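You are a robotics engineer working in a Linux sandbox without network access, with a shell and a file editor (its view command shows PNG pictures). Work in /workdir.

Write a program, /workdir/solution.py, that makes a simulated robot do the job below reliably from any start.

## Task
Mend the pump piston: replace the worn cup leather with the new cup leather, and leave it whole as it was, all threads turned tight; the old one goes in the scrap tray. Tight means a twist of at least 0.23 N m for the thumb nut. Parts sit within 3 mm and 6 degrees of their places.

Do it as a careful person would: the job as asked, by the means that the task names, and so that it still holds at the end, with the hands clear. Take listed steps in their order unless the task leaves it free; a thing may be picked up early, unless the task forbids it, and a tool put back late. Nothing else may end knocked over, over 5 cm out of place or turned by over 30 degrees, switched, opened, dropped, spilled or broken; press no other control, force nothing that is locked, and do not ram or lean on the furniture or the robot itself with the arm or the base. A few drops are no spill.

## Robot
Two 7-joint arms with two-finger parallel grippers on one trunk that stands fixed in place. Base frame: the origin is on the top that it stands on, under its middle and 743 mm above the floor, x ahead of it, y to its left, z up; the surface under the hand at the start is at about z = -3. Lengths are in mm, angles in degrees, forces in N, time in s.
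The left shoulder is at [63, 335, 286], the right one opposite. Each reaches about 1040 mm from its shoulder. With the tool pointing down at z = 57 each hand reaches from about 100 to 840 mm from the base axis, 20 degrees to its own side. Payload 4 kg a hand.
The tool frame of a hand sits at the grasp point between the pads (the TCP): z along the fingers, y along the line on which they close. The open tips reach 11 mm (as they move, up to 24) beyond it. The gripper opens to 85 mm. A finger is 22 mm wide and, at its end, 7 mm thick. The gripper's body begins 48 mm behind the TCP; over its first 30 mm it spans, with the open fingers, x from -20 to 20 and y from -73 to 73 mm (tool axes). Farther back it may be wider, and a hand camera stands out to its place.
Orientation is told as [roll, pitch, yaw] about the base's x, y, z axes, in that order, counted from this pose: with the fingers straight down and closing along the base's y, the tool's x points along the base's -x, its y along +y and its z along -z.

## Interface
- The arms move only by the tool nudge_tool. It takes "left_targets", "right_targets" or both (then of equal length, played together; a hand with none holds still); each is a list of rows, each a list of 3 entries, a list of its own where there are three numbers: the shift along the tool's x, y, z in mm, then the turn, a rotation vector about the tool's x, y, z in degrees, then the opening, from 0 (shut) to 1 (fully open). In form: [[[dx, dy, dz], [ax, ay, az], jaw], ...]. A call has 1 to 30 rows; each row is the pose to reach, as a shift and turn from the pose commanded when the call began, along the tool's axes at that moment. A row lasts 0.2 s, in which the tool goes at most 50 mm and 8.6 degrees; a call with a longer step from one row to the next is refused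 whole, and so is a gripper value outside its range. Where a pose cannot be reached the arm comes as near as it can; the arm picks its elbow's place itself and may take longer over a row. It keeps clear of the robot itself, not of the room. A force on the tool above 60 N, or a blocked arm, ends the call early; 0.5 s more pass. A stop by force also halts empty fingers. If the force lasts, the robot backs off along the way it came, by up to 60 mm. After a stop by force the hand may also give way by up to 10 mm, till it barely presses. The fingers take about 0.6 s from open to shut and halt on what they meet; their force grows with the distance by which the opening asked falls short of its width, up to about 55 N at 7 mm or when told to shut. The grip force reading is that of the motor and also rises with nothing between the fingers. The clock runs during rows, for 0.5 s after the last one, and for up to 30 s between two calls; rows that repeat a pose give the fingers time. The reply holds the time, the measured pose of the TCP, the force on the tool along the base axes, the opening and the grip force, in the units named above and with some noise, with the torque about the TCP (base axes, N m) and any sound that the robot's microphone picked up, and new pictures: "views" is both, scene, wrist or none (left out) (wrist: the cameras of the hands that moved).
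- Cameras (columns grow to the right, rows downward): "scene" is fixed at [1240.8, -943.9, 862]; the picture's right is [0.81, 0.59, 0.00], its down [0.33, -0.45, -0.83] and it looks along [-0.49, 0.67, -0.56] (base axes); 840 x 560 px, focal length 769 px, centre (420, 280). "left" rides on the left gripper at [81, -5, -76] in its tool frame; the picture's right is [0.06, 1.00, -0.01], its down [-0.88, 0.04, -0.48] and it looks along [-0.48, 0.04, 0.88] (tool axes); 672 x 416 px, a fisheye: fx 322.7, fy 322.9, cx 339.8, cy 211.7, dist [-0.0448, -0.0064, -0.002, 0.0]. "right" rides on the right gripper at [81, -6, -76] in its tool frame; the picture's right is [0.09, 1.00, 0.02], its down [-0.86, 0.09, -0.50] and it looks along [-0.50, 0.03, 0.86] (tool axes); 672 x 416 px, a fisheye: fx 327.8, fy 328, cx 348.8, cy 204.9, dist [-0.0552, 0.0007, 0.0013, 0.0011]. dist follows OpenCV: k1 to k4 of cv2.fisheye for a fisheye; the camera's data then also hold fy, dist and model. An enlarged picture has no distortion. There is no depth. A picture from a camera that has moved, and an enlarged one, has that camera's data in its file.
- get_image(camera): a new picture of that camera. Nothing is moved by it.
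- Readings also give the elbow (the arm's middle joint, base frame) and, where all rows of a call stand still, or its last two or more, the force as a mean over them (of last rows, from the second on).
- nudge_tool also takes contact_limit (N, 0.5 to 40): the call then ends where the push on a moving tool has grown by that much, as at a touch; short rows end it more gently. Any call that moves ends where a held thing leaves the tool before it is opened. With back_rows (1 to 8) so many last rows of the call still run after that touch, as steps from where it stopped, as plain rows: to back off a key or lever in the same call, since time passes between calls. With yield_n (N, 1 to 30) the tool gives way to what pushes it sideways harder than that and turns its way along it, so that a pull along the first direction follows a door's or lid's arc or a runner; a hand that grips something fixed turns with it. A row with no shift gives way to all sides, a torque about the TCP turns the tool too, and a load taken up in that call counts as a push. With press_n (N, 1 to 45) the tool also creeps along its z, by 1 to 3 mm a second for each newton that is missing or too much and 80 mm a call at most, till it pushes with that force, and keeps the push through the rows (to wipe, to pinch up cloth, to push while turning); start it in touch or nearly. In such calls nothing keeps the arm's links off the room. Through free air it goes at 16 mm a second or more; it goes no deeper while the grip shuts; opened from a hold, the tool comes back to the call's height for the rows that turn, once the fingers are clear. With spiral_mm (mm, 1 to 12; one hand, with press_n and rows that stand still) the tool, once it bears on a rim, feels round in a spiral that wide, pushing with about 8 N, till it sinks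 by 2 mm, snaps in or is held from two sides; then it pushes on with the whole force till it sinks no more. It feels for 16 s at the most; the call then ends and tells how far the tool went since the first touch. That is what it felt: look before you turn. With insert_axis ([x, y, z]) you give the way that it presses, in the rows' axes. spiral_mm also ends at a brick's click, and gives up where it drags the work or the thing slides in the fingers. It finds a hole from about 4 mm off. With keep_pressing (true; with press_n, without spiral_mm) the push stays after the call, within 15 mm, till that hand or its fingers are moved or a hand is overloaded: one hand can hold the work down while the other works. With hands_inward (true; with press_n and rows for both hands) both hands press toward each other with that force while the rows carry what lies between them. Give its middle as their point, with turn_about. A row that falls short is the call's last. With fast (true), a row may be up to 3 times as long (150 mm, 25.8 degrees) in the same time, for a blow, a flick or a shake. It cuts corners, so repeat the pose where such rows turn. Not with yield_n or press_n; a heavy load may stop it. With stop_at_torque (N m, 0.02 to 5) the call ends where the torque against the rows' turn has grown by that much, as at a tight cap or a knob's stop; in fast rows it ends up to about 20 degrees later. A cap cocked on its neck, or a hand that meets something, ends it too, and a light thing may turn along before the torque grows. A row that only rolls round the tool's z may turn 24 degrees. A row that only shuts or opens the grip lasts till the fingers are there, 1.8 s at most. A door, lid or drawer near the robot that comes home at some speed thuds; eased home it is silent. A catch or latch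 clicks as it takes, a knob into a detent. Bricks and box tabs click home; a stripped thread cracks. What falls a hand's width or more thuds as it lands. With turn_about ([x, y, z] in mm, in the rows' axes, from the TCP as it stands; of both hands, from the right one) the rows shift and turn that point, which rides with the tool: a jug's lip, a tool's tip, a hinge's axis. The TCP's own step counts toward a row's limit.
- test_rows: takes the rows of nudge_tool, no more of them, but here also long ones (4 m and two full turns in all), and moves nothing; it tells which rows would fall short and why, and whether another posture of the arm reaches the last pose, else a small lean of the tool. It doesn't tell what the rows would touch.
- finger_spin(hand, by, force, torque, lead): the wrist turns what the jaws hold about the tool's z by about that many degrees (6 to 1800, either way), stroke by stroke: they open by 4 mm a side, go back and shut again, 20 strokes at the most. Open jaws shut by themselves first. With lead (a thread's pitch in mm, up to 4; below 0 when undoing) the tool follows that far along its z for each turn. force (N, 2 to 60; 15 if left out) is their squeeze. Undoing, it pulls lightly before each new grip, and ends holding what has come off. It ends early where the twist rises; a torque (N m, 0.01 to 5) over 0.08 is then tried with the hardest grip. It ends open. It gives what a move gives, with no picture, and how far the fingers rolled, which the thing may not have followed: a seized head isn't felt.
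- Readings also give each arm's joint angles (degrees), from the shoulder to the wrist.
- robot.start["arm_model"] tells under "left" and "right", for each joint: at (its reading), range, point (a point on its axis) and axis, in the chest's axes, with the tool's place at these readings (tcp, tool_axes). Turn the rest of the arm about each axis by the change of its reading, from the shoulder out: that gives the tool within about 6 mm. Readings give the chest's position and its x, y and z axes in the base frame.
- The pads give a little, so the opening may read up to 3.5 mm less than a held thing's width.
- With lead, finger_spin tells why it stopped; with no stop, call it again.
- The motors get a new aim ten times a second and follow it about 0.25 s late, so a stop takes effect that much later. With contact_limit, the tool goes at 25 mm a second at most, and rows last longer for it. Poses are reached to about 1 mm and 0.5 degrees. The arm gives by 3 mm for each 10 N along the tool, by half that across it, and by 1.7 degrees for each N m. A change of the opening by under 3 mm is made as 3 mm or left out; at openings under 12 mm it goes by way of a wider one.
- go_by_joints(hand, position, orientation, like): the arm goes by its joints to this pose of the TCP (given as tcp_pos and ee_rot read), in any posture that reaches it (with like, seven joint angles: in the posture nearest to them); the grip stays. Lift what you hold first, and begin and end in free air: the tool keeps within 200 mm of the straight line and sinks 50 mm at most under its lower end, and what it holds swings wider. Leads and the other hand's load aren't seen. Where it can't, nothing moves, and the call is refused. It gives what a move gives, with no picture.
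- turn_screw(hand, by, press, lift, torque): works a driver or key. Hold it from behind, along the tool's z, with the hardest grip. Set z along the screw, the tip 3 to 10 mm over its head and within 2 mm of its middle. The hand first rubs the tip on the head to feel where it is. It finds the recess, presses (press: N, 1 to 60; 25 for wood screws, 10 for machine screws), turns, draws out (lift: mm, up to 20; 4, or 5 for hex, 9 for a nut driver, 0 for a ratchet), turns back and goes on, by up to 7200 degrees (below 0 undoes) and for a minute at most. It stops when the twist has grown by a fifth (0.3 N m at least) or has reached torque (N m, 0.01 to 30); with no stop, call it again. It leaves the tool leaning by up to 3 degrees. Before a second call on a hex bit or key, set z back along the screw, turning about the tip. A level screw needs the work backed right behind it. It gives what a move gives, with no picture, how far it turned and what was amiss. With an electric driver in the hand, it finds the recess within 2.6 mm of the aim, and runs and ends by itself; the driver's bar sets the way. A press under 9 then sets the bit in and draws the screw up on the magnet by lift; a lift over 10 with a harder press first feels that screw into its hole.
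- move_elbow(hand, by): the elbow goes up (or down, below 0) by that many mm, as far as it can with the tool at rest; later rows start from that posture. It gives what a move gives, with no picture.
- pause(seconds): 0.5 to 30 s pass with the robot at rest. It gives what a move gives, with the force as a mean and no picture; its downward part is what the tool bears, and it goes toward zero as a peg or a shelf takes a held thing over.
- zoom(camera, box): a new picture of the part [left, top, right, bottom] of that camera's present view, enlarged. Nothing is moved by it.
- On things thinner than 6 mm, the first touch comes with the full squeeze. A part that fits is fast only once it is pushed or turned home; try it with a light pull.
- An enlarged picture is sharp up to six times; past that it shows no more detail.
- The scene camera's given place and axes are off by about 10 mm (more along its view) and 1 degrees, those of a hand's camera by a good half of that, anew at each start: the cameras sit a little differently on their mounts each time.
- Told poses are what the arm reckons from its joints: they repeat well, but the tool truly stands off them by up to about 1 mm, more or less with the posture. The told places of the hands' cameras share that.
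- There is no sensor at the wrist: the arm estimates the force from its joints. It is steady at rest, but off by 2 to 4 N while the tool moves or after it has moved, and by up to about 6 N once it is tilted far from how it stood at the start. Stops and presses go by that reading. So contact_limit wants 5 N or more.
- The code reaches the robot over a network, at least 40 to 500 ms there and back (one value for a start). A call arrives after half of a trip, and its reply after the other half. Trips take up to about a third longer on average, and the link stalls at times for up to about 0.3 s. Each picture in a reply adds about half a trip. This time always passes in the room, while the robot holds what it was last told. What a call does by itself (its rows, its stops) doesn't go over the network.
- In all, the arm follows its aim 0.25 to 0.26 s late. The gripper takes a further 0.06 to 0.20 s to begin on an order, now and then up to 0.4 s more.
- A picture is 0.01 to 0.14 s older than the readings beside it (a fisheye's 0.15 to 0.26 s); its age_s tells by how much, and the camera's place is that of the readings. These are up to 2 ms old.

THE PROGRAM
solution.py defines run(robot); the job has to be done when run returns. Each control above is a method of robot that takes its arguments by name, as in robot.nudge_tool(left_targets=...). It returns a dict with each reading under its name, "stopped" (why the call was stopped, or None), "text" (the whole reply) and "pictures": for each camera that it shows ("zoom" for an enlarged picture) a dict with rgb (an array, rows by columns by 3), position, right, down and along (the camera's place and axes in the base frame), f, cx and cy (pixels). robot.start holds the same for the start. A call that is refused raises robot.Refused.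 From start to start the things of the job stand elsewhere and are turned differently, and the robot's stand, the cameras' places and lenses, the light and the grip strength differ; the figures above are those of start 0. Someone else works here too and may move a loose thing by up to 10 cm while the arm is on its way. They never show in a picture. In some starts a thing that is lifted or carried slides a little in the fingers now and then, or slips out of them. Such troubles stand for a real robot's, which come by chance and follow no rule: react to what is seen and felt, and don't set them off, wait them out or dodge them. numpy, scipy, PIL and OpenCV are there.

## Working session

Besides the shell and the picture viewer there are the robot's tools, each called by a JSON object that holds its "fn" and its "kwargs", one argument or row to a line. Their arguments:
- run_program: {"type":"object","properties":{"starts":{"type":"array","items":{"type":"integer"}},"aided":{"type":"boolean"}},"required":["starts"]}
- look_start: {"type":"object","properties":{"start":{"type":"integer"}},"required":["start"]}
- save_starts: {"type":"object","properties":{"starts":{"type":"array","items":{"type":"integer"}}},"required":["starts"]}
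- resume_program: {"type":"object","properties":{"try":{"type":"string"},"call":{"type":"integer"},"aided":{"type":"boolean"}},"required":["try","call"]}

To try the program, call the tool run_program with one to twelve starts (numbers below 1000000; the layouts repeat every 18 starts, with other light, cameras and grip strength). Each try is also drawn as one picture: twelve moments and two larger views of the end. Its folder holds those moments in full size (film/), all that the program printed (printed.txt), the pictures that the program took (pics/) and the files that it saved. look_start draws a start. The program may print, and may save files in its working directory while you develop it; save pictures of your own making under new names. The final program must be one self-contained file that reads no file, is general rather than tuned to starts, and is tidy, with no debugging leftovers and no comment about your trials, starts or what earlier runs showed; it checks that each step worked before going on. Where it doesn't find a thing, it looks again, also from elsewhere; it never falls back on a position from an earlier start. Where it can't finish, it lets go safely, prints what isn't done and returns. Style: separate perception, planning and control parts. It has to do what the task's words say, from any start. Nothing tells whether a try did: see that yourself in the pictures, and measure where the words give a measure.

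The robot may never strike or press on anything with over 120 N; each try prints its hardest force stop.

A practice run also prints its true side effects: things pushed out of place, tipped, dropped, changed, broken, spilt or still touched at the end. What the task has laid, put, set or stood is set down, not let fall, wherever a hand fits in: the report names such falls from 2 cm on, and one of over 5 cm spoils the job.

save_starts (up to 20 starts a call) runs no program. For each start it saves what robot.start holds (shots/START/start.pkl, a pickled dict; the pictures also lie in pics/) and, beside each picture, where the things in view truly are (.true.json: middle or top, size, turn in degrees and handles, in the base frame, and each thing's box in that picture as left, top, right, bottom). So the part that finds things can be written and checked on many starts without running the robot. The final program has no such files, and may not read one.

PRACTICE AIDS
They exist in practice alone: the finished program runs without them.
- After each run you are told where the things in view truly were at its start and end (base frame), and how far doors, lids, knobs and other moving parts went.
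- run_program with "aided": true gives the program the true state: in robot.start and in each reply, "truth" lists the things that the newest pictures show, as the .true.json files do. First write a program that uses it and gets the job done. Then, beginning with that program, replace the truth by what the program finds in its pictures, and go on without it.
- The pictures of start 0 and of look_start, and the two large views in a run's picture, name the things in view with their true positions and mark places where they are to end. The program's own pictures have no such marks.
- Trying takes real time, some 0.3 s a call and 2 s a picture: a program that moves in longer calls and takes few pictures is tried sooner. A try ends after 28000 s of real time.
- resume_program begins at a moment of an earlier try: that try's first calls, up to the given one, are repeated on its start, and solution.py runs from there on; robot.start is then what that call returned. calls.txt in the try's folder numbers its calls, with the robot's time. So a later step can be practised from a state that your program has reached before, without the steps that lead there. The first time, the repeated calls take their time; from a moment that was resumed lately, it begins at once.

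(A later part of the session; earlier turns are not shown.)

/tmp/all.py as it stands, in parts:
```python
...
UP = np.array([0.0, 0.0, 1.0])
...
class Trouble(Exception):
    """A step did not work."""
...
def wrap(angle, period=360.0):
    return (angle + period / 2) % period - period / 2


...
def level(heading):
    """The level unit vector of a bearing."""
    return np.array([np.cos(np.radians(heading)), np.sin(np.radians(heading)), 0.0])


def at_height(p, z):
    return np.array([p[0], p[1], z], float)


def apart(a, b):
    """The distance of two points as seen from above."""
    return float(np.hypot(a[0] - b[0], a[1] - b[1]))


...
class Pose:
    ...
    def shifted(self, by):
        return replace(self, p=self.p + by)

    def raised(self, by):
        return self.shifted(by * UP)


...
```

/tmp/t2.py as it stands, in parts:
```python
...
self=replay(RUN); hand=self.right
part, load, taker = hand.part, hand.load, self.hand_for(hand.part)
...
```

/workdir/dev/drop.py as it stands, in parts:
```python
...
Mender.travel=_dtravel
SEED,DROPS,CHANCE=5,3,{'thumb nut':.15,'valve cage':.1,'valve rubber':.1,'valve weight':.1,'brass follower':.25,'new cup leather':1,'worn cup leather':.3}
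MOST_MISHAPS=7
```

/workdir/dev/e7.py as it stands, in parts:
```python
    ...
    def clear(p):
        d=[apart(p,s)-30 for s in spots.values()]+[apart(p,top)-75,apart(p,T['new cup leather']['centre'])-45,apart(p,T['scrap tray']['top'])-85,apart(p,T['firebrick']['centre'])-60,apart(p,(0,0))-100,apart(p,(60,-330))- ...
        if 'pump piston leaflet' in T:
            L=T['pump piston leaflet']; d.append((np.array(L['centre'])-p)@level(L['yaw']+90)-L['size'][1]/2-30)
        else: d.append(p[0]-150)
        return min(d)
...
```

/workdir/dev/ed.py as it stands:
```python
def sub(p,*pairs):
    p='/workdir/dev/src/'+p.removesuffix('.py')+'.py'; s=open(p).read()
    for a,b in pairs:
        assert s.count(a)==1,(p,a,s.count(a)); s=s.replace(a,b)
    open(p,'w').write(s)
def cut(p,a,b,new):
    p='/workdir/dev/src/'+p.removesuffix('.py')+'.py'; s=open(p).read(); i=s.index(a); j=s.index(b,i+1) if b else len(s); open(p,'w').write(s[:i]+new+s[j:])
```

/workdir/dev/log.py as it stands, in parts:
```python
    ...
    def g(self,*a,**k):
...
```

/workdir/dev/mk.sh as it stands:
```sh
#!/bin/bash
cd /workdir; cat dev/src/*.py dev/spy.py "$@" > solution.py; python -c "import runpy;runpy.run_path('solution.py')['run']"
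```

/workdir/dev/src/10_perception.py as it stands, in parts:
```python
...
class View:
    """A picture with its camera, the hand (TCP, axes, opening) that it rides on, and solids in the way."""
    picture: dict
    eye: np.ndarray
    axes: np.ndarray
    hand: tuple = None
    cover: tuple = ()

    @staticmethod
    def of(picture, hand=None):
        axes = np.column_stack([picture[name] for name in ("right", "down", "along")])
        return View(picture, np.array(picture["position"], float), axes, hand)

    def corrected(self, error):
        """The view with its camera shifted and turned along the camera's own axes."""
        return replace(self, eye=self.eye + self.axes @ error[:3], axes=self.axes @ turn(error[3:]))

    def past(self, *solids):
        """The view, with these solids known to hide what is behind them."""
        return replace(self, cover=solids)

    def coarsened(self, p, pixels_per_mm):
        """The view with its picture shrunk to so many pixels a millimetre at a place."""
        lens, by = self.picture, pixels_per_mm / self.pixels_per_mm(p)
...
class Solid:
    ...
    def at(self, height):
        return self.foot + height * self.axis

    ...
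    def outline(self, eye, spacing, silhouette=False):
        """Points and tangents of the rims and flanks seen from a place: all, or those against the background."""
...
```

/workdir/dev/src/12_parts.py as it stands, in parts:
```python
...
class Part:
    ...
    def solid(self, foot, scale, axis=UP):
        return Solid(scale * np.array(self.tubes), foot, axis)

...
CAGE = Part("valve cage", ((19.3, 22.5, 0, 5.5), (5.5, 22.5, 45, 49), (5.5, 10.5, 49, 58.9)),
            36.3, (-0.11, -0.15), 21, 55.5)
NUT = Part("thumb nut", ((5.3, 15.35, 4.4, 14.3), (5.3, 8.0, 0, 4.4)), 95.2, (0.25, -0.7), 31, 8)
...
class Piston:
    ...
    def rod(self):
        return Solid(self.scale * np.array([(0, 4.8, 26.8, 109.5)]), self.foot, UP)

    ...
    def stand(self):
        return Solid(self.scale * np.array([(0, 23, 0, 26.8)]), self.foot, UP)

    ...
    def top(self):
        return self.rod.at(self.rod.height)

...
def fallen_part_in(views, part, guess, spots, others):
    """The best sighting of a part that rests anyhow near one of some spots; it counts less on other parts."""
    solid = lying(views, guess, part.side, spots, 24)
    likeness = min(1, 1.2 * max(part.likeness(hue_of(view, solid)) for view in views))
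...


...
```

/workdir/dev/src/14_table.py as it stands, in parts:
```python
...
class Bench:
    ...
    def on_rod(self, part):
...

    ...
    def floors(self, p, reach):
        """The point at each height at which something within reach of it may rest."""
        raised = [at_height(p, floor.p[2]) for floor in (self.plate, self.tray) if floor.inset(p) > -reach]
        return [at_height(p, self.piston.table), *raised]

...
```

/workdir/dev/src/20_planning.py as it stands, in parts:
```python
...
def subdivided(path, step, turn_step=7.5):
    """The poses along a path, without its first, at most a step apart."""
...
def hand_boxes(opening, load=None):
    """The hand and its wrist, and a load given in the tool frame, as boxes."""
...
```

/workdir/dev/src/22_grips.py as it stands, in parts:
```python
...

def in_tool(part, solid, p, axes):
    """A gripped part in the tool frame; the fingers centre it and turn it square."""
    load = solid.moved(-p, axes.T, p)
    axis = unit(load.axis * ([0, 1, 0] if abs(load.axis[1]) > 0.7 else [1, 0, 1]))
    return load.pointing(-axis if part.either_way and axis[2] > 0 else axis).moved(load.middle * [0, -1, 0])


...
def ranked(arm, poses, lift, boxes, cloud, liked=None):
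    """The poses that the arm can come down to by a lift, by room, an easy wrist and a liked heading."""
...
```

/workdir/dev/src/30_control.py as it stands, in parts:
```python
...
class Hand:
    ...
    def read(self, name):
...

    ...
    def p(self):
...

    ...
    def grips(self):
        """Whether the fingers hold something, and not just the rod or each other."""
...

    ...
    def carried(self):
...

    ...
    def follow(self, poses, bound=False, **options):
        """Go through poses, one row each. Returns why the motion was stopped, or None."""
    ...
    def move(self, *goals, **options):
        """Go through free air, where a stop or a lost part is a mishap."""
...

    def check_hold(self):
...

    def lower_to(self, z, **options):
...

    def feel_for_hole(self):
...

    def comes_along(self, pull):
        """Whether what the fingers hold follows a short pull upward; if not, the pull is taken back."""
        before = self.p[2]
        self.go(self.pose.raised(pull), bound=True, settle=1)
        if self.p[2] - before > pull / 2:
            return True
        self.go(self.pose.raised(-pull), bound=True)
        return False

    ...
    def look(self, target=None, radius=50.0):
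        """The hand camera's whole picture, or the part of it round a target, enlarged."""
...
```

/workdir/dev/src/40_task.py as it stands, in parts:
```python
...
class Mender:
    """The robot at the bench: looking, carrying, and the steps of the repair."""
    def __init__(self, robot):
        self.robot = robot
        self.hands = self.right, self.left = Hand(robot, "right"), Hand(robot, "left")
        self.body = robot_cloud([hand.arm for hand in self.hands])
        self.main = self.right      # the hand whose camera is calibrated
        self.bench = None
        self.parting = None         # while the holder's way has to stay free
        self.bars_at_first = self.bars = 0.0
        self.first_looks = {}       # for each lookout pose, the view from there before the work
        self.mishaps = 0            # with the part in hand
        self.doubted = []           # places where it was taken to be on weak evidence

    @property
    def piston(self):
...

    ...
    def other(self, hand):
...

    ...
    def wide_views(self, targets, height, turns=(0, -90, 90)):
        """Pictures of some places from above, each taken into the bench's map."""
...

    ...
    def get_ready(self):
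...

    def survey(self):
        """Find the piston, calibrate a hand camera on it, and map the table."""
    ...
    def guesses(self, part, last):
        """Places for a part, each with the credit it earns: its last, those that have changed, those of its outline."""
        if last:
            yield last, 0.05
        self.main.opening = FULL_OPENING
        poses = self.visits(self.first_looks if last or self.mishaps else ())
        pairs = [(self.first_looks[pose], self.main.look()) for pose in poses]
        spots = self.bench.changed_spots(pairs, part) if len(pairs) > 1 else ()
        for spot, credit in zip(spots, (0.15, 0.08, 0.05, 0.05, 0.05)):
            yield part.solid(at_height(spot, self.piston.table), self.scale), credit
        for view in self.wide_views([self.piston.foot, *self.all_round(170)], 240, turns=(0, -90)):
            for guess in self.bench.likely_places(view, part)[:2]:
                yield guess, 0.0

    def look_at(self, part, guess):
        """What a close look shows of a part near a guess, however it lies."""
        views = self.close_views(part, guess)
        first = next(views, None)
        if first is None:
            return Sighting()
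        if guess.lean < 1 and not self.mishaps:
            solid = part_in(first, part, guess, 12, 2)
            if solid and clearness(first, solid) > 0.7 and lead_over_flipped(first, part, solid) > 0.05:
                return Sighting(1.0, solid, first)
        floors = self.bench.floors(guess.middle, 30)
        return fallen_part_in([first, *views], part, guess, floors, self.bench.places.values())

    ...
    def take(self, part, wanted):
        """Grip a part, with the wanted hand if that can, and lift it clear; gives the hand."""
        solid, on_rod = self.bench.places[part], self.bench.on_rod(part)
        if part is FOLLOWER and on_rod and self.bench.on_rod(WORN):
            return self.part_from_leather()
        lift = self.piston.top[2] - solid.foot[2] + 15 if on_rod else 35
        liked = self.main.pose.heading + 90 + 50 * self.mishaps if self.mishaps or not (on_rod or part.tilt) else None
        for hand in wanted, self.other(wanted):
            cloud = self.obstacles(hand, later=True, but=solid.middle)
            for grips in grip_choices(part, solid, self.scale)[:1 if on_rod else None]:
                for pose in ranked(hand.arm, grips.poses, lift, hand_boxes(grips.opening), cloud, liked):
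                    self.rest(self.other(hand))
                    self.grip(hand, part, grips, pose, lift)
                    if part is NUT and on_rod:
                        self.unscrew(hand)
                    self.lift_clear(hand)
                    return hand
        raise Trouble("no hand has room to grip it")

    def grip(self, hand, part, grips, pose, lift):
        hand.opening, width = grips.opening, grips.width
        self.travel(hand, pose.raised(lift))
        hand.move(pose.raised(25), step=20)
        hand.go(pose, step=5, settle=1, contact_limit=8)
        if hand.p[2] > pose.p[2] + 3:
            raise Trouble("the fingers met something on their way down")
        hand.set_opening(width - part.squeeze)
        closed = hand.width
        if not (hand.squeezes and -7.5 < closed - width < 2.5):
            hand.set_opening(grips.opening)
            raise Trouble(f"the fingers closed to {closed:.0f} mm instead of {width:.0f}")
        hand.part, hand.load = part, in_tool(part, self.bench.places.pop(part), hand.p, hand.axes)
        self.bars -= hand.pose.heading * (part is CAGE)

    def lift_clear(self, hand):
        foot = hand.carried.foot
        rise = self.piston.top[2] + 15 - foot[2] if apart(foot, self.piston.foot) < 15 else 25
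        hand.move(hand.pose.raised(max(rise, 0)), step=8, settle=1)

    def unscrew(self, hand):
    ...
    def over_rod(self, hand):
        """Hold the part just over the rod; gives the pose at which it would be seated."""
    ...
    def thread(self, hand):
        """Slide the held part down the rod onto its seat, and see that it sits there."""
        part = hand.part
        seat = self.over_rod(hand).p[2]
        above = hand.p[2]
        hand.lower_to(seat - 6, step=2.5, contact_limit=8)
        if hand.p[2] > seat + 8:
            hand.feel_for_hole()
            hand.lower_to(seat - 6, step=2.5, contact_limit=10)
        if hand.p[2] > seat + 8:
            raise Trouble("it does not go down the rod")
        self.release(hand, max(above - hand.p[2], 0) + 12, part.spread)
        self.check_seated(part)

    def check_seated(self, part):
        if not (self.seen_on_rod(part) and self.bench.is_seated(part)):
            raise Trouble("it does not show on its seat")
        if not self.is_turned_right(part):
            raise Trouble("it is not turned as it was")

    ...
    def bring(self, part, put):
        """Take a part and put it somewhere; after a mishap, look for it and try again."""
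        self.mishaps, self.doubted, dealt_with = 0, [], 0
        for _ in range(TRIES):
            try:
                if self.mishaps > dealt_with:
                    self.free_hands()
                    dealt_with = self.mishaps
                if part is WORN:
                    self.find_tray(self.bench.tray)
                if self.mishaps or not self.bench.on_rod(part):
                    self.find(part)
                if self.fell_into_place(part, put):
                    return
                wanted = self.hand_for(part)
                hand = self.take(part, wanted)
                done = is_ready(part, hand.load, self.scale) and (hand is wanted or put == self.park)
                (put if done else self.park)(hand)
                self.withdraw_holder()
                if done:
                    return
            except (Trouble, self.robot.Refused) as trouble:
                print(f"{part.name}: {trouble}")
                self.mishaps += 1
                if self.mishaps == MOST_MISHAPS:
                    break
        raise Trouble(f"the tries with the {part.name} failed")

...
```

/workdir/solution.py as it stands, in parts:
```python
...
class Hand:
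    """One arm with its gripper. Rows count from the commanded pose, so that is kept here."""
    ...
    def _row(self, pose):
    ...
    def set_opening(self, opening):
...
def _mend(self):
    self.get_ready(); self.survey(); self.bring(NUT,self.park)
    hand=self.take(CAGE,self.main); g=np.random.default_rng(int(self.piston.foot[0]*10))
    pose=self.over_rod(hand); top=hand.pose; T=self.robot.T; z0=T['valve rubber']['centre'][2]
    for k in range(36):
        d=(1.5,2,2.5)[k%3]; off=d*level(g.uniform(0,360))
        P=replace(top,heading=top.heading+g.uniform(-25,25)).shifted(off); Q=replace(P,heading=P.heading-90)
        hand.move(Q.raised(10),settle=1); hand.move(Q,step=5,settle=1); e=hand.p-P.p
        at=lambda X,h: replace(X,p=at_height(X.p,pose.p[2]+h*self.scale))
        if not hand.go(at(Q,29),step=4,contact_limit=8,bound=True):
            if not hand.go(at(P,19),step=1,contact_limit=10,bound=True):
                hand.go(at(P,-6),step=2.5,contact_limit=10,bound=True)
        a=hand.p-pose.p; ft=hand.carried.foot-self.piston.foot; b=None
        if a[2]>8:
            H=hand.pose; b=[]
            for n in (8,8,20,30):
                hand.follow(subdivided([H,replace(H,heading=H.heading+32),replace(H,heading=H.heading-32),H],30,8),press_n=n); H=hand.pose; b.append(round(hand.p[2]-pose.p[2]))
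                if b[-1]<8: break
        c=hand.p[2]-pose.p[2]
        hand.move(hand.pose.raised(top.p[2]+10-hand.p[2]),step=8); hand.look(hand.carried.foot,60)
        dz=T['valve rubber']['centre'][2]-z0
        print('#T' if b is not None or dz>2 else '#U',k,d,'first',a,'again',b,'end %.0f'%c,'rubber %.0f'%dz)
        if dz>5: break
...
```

```bash
cd /workdir && cat > dev/cagetest.py <<'E'


def _mend(self):
    self.get_ready(); self.survey(); self.bring(NUT,self.park)
    hand=self.take(CAGE,self.main); g=np.random.default_rng(int(self.piston.foot[0]*10))
    pose=self.over_rod(hand); top=hand.pose; T=self.robot.T; z0=T['valve rubber']['centre'][2]; stuck=0
    for k in range(40):
        d=(1.5,2,2.2)[k%3]*(not stuck); off=d*level(g.uniform(0,360))
        P=replace(top,heading=top.heading+g.uniform(-25,25)).shifted(off)
        hand.move(P.raised(10),settle=1); hand.move(P,step=5,settle=1)
        hand.lower_to(pose.p[2]-6,step=2.5,contact_limit=8)
        a=hand.p-pose.p; b=None
        if a[2]>8:
            H=hand.pose; b=[]
            for n in (6,12,20,30):
                hand.follow(subdivided([H,replace(H,heading=H.heading+32),replace(H,heading=H.heading-32),H],30,8),press_n=n); H=hand.pose; b.append(round(hand.p[2]-pose.p[2]))
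                if b[-1]<3: break
        c=hand.p[2]-pose.p[2]
        hand.move(hand.pose.raised(top.p[2]+10-hand.p[2]),step=8); hand.look(hand.carried.foot,60)
        dz=T['valve rubber']['centre'][2]-z0
        print('#T' if b is not None or dz>2 else '#U',k,d,'first',a,'again',b,'end %.0f'%c,'rubber %.0f'%dz)
        stuck=stuck+1 if dz>5 else 0
        if stuck>2: break
Mender.mend=_mend
E
dev/mk.sh dev/log.py dev/cagetest.py
```

```text
(no output)
```

{"fn": "run_program", "kwargs": {
  "starts": [18,100,101,120],
  "aided": true
}}

```text
start 18: the program ran to its end; ended at 646 s after 284 calls; force stops 0; side effects: piston cage is still touched; picture: runs/034_start18/film.png
truly, at the start (base frame, mm): new cup leather middle [551.0, 51.0, 5.0], turned -109.0 degrees; brass follower middle [589.0, -119.0, 39.0], turned -5.0 degrees; valve rubber middle [589.0, -119.0, 54.0], turned -5.0 degrees; valve weight middle [589.0, -119.0, 64.0], turned -5.0 degrees; valve cage middle [589.0, -119.0, 62.0], turned -5.0 degrees; thumb nut middle [589.0, -119.0, 99.0], turned -5.0 degrees; worn cup leather middle [589.0, -119.0, 32.0], turned -5.0 degrees; scrap tray top [878.0, -144.0, 0.0], turned 3.0 degrees; pump piston leaflet middle [517.0, 223.0, 139.0], turned -7.0 degrees; firebrick middle [342.0, -280.0, 8.0], turned -23.0 degrees
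truly, at the end (base frame, mm): new cup leather middle [551.0, 51.0, 5.0], turned -109.0 degrees; brass follower middle [589.0, -119.0, 39.0], turned -6.0 degrees; valve rubber middle [589.0, -119.0, 142.0], turned 22.0 degrees; valve weight middle [589.0, -119.0, 152.0], turned 22.0 degrees; valve cage middle [589.0, -119.0, 151.0], turned -13.0 degrees; thumb nut middle [570.0, -230.0, 4.0], turned -67.0 degrees; worn cup leather middle [589.0, -119.0, 32.0], turned -6.0 degrees; scrap tray top [878.0, -144.0, 0.0], turned 3.0 degrees; pump piston leaflet middle [517.0, 223.0, 139.0], turned -7.0 degrees; scrap tray middle [878.0, -144.0, 8.0], turned 3.0 degrees; firebrick middle [342.0, -280.0, 8.0], turned -23.0 degrees

start 100: the program ran to its end; ended at 688 s after 289 calls; force stops 0; side effects: piston cage is still touched; picture: runs/034_start100/film.png
truly, at the start (base frame, mm): new cup leather middle [576.0, 2.0, -1.0], turned -103.0 degrees; brass follower middle [535.0, -97.0, 32.0], turned 5.0 degrees; valve rubber middle [535.0, -97.0, 47.0], turned 5.0 degrees; valve weight middle [535.0, -97.0, 57.0], turned 5.0 degrees; valve cage middle [535.0, -97.0, 55.0], turned 5.0 degrees; thumb nut middle [535.0, -97.0, 90.0], turned 5.0 degrees; worn cup leather middle [535.0, -97.0, 25.0], turned 5.0 degrees; scrap tray top [831.0, -63.0, -5.0], turned -4.0 degrees; pump piston leaflet middle [495.0, 258.0, 122.0], turned 22.0 degrees; firebrick middle [314.0, -316.0, 2.0], turned 4.0 degrees
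truly, at the end (base frame, mm): new cup leather middle [576.0, 2.0, -1.0], turned -103.0 degrees; brass follower middle [535.0, -97.0, 32.0], turned 5.0 degrees; valve rubber middle [534.0, -96.0, 132.0], turned 38.0 degrees; valve weight middle [534.0, -96.0, 142.0], turned 38.0 degrees; valve cage middle [535.0, -96.0, 140.0], turned 1.0 degrees; thumb nut middle [515.0, -208.0, -2.0], turned -168.0 degrees; worn cup leather middle [535.0, -97.0, 25.0], turned 5.0 degrees; scrap tray top [831.0, -63.0, -5.0], turned -4.0 degrees; pump piston leaflet middle [495.0, 258.0, 122.0], turned 22.0 degrees; scrap tray middle [831.0, -63.0, 3.0], turned -4.0 degrees; firebrick middle [314.0, -316.0, 2.0], turned 4.0 degrees; tallow crock middle [748.0, 376.0, 22.0], turned 24.0 degrees

start 101: the program ran to its end; ended at 558 s after 250 calls; force stops 0; side effects: piston cage is still touched; picture: runs/034_start101/film.png
truly, at the start (base frame, mm): new cup leather middle [430.0, -105.0, -1.0], turned 87.0 degrees; brass follower middle [464.0, -9.0, 32.0], turned 6.0 degrees; valve rubber middle [464.0, -9.0, 47.0], turned 6.0 degrees; valve weight middle [464.0, -9.0, 57.0], turned 6.0 degrees; valve cage middle [464.0, -9.0, 55.0], turned 6.0 degrees; thumb nut middle [464.0, -9.0, 92.0], turned 68.0 degrees; worn cup leather middle [464.0, -9.0, 25.0], turned 6.0 degrees; scrap tray top [736.0, 32.0, -5.0], turned 13.0 degrees; pump piston leaflet middle [424.0, 297.0, 117.0], turned 19.0 degrees; firebrick middle [301.0, -171.0, 2.0], turned -7.0 degrees
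truly, at the end (base frame, mm): new cup leather middle [430.0, -105.0, -1.0], turned 87.0 degrees; brass follower middle [464.0, -9.0, 32.0], turned 7.0 degrees; valve rubber middle [464.0, -9.0, 134.0], turned 63.0 degrees; valve weight middle [464.0, -9.0, 144.0], turned 63.0 degrees; valve cage middle [464.0, -9.0, 142.0], turned 27.0 degrees; thumb nut middle [484.0, 103.0, -2.0], turned -109.0 degrees; worn cup leather middle [464.0, -9.0, 25.0], turned 7.0 degrees; scrap tray top [736.0, 32.0, -5.0], turned 13.0 degrees; firebrick middle [301.0, -171.0, 2.0], turned -7.0 degrees; pump piston leaflet middle [424.0, 297.0, 117.0], turned 19.0 degrees; scrap tray middle [736.0, 32.0, 3.0], turned 13.0 degrees; tallow crock middle [750.0, 436.0, 21.0], turned -8.0 degrees

start 120: the program ran to its end; ended at 314 s after 142 calls; force stops 0; side effects: piston cage is still touched; picture: runs/034_start120/film.png
truly, at the start (base frame, mm): new cup leather middle [633.0, -147.0, 8.0], turned -161.0 degrees; brass follower middle [583.0, -35.0, 44.0], turned 4.0 degrees; valve rubber middle [583.0, -35.0, 60.0], turned 4.0 degrees; valve weight middle [583.0, -35.0, 70.0], turned 4.0 degrees; valve cage middle [583.0, -35.0, 68.0], turned 4.0 degrees; thumb nut middle [583.0, -35.0, 107.0], turned 169.0 degrees; worn cup leather middle [583.0, -35.0, 36.0], turned 4.0 degrees; scrap tray top [896.0, 30.0, 4.0], turned -10.0 degrees; pump piston leaflet middle [391.0, 187.0, 129.0], turned 14.0 degrees; firebrick middle [386.0, -284.0, 11.0], turned -14.0 degrees
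truly, at the end (base frame, mm): new cup leather middle [633.0, -147.0, 8.0], turned -161.0 degrees; brass follower middle [583.0, -35.0, 44.0], turned 4.0 degrees; valve rubber middle [582.0, -35.0, 151.0], turned -21.0 degrees; valve weight middle [582.0, -35.0, 162.0], turned -21.0 degrees; valve cage middle [583.0, -35.0, 160.0], turned 18.0 degrees; thumb nut middle [514.0, -154.0, 7.0], turned -132.0 degrees; worn cup leather middle [583.0, -35.0, 36.0], turned 4.0 degrees; scrap tray top [896.0, 30.0, 4.0], turned -10.0 degrees; pump piston leaflet middle [391.0, 187.0, 129.0], turned 14.0 degrees; firebrick middle [386.0, -284.0, 11.0], turned -14.0 degrees; scrap tray middle [896.0, 30.0, 13.0], turned -10.0 degrees
```

```bash
cd /workdir && for r in runs/034*; do echo == $r $(grep -c '^#U' $r/log.txt); grep '^#T' $r/log.txt | cut -c4-170 | sed 's/first //; s/again //; s/rubber/r/; s/  */ /g'; done
```

```text
== runs/034_start100 25
16 2 [ 1.9 0.4 26. ] [13, 0] end -0 r 0
26 2.2 [ 1.5 -0.8 25.5] [9, 0] end -0 r 80
27 0.0 [ 0.6 -0.4 -0. ] None end -0 r 85
28 0 [ 0.4 -0.2 -0.2] None end -0 r 85
== runs/034_start101 16
4 2 [ 0.7 0.5 24.2] [0] end -0 r 0
7 2 [ 1. 0.9 25. ] [0] end -0 r 0
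11 2.2 [ 0.8 -0.4 24.3] [0] end -0 r 0
19 2 [ 0.6 0. 24.1] [-1] end -1 r 84
20 0.0 [ 0.3 0.3 -0.4] None end -0 r 87
21 0.0 [ 0.3 0.4 -0.3] None end -0 r 87
== runs/034_start120 0
0 1.5 [ 0.7 0.2 26. ] [5, 0] end -0 r 84
1 0 [-0. 0.6 -0. ] None end -0 r 91
2 0.0 [-0.1 0.7 -0.1] None end -0 r 91
== runs/034_start18 18
0 1.5 [ 0.3 0.4 25.1] [4, 0] end 0 r 0
2 2.2 [ 2.3 -0. 26.9] [9, 0] end -0 r 0
10 2 [-0.6 0.2 15.7] [0] end -0 r 0
11 2.2 [ 0.9 -0.3 25.9] [12, 0] end -0 r 0
22 2 [ 0.6 -0.3 25.7] [5, 0] end -0 r 81
23 0.0 [ 0.4 -0.1 -0.1] None end -0 r 88
24 0.0 [ 0.3 0.3 -0.2] None end -0 r 89
```

```bash
cd /workdir && python - <<'E'
exec(open('dev/ed.py').read())
sub('30_control',('''    def comes_along(''','''    def wriggle_to(self, z):
        """Press the held part lightly down to a height, turning it to and fro."""
        for force in (6, 12, 12):
            if self.p[2] > z + 3:
                swings = [replace(self.pose, heading=self.pose.heading + by) for by in (0, 32, -32, 0)]
                self.follow(subdivided(swings, 30, 8), press_n=force)
                self.check_hold()

    def comes_along('''))
sub('40_task',("""        hand.lower_to(seat - 6, step=2.5, contact_limit=8)
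        if hand.p[2] > seat + 8:
            hand.feel_for_hole()
            hand.lower_to(seat - 6, step=2.5, contact_limit=10)
""","""        self.slide_down(hand, seat)
        if hand.p[2] > seat + 8:
            hand.feel_for_hole()
            self.slide_down(hand, seat)
"""),
('''    def check_seated(''','''    @staticmethod
    def slide_down(hand, seat):
        """Lower the held part till it touches; the cage may catch on the rubber, which fits closely in it."""
        hand.lower_to(seat - 6, step=2.5, contact_limit=8)
        if hand.part is CAGE:
            hand.wriggle_to(seat)

    def check_seated('''),
("""        self.doubted = []           # places where it was taken to be on weak evidence
""","""        self.doubted = []           # places where it was taken to be on weak evidence
        self.blocked = []           # grips at it that met something
"""),
("self.mishaps, self.doubted, dealt_with = 0, [], 0","self.mishaps, self.doubted, self.blocked, dealt_with = 0, [], [], 0"),
("""                for pose in ranked(hand.arm, grips.poses, lift, hand_boxes(grips.opening), cloud, liked):
""","""                poses = [pose for pose in grips.poses if not any(grip_alike(pose, other) for other in self.blocked)]
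                for pose in ranked(hand.arm, poses, lift, hand_boxes(grips.opening), cloud, liked):
"""),
("""        raise Trouble("no hand has room to grip it")""","""        self.blocked.clear()
        raise Trouble("no hand has room to grip it")"""),
("""            raise Trouble("the fingers met""","""            self.blocked.append(pose)
            raise Trouble("the fingers met"""),
("""        foot = hand.carried.foot
        rise = self.piston.top[2] + 15 - foot[2] if apart(foot, self.piston.foot) < 15 else 25
        hand.move(hand.pose.raised(max(rise, 0)), step=8, settle=1)
""","""        shifts = lifting(hand.part, hand.carried, self.piston)
        hand.move(*map(hand.pose.shifted, shifts), step=8, settle=1)
"""),
('''        """Places for a part, each with the credit it earns: its last, those that have changed, those of its outline."""''',
'''        """Places for a part with the credit they earn: its last, changed ones, the piston, those of its outline."""'''),
("""        for view in self.wide_views([self.piston.foot, *self""","""        if self.mishaps:
            yield part.solid(self.piston.rod.middle, self.scale), 0.0
        for view in self.wide_views([self.piston.foot, *self"""),
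)
sub('22_grips',('''def in_tool(''','''def grip_alike(pose, other):
    return np.linalg.norm(pose.p - other.p) < 15 and abs(wrap(pose.heading - other.heading, 180)) < 30


def lifting(part, solid, piston):
    """The shifts that take a gripped part clear; a cage that leans on the rod first swings off the rubber."""
    if apart(solid.foot, piston.foot) > 15:
        return [25 * UP]
    rise = max(piston.top[2] + 15 - solid.lowest, 0)
    if part is not CAGE or not 10 < solid.lean < 60:
        return [rise * UP]
    aside = piston.foot - solid.foot + 8 * solid.axis
    return [at_height(aside, min(rise, 10)), at_height(aside, rise)]


def in_tool('''))
sub('14_table',('''        raised = [at_height(p, floor''','''        rod = self.piston.rod
        if apart(p, rod.foot) < 8:
            return [rod.at(height) for height in np.arange(self.piston.stand.height, rod.height, 7)]
        raised = [at_height(p, floor'''))
sub('40_task',("""        return fallen_part_in([first, *views], part, guess, floors, self.bench.places.values())""",
"""        others = [solid for other, solid in self.bench.places.items() if not (part is CAGE and self.bench.on_rod(other))]
        return fallen_part_in([first, *views], part, guess, floors, others)"""))
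E
awk 'length>120' dev/src/*.py; grep -h -o "stopped[^[]*left the\|stopped[^[]*no longer[^[]*\|stopped[^[]*held[^[]*" runs/0[12]*/printed.txt | sed 's/row [0-9]*//' | sort | uniq -c | head; python - <<'E'
import glob,re
for f in sorted(glob.glob('/workdir/runs/0[0-3]*/printed.txt')):
    L=open(f).read().split('\n'); t0=None
    if any('#DROP' in l for l in L): continue
    prev=None;tag=''
    for l in L:
        if l.startswith('#>'): tag=l[3:28]
        m=re.match(r'\s+\w+ ([\d.]+) \d+ \w \[([^\]]*)\].* w ([\d.]+) ([\d.]+) j \[[^\]]*\](.*)',l)
        if not m: continue
        t=float(m[1]); p=[float(x) for x in m[2].split(',')]; g=float(m[4])
        if g>5 and t0 is None: t0=(t,p)
        if t0 and re.search('slipp|left the|no longer|lost',m[5]): print(f[14:26],tag,'dt %.1f'%(t-t0[0]),'moved',[round(a-b) for a,b in zip(p,t0[1])],'z',p[2])
        if g<5: t0=None
E
```

```text
        others = [solid for other, solid in self.bench.places.items() if not (part is CAGE and self.bench.on_rod(other))]
      2 stopped in  (left hand): the held thing left the tool; the commanded pose is now the measured one 
     21 stopped in  (right hand): it sank and bears again, or is held from two sides; the commanded pose is now t 
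     20 stopped in  (right hand): the held thing left the tool; the commanded pose is now the measured one 
      1 stopped: stopped in  (right hand): the held thing left the tool; the commanded pose is now the measured one
021_start2/p park thumb nut call 89 cp dt 16.2 moved [-28, -158, -84] z 46.9
021_start2/p park valve weight call 13 dt 6.7 moved [-66, 83, 90] z 177.8
021_start2/p screw_on thumb nut call 3 dt 4.6 moved [1, 0, 156] z 177.5
025_start19/ grip valve weight call 11 dt 1.5 moved [0, 0, 23] z 104.3
025_start19/ screw_on thumb nut call 2 dt 3.5 moved [-3, -37, 84] z 102.2
025_start24/ park thumb nut call 98 cp dt 15.6 moved [-42, -119, -89] z 47.3
025_start24/ grip worn cup leather cal dt 4.0 moved [-1, 1, 105] z 155.3
025_start31/ thread valve weight call  dt 4.1 moved [35, -2, 100] z 127.1
027_start106 grip valve weight call 23 dt 1.7 moved [0, 0, 25] z 49.3
027_start109 thread valve rubber call  dt 4.4 moved [-56, 13, 76] z 94.0
028_start101 park thumb nut call 95 cp dt 10.7 moved [-6, 51, 20] z 136.4
028_start101 grip thumb nut call 179 c dt 1.5 moved [0, 1, 25] z 42.4
```

```bash
cd /workdir && python - <<'E'
exec(open('dev/ed.py').read())
sub('40_task',("""        others = [solid for other, solid in self.bench.places.items() if not (part is CAGE and self.bench.on_rod(other))]
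""","""        others = [solid for other, solid in self.bench.places.items()
                  if not (part is CAGE and self.bench.on_rod(other))]
"""))
E
cat > dev/slip.py <<'E'


# Development harness: lets parts fall on purpose, so that the recovery can be tested.
_follow=Hand.follow; _lift=Mender.lift_clear; _rng=[]; _dropped=[]
def _slift(self,hand):
    if not _rng: _rng.append(np.random.default_rng(int(abs(self.robot.start['right_tcp_pos'][0])*10+self.robot.start['pictures']['scene']['f']*100)+SEED))
    g=_rng[0]; hand.left_mm=g.uniform(15,260) if not self.mishaps and g.random()<CHANCE.get(hand.part.name,.4) else None; hand.foot=self.piston.foot; hand.armed=hand.load
    _lift(self,hand)
def _sfollow(self,poses,bound=False,**o):
    poses=list(poses)
    if self.part and getattr(self,'left_mm',None) and self.armed is self.load and not bound and not o:
        p=self.aim_p
        for k,P in enumerate(poses):
            self.left_mm-=np.linalg.norm(P.p-p); p=P.p
            if self.left_mm<0:
                self.left_mm=None; a=max(k-8,0); _follow(self,poses[:a]); rest=poses[a:k+2]; rows=[self._row(P) for P in rest]
                for r in rows[max(k-a-1,0):]: r[2]=min((self.width+9)/85,1)
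                self.reading=self.robot.nudge_tool(**{self.side+'_targets':rows}); self.aim_p,self.aim_axes=self.p,self.axes
                print('#DROP',self.part.name,'%.0f'%apart(self.p,self.foot),'z %.0f'%self.carried.lowest); self.set_opening(self.opening); return 'the held thing left the tool'
    return _follow(self,poses,bound,**o)
Hand.follow=_sfollow; Mender.lift_clear=_slift
SEED,CHANCE=1,{'valve cage':.9,'thumb nut':.4}
MOST_MISHAPS=5
E
dev/mk.sh dev/log.py dev/slip.py; mkdir -p dev/sols; cp solution.py dev/sols/035.py
```

```text
(no output)
```

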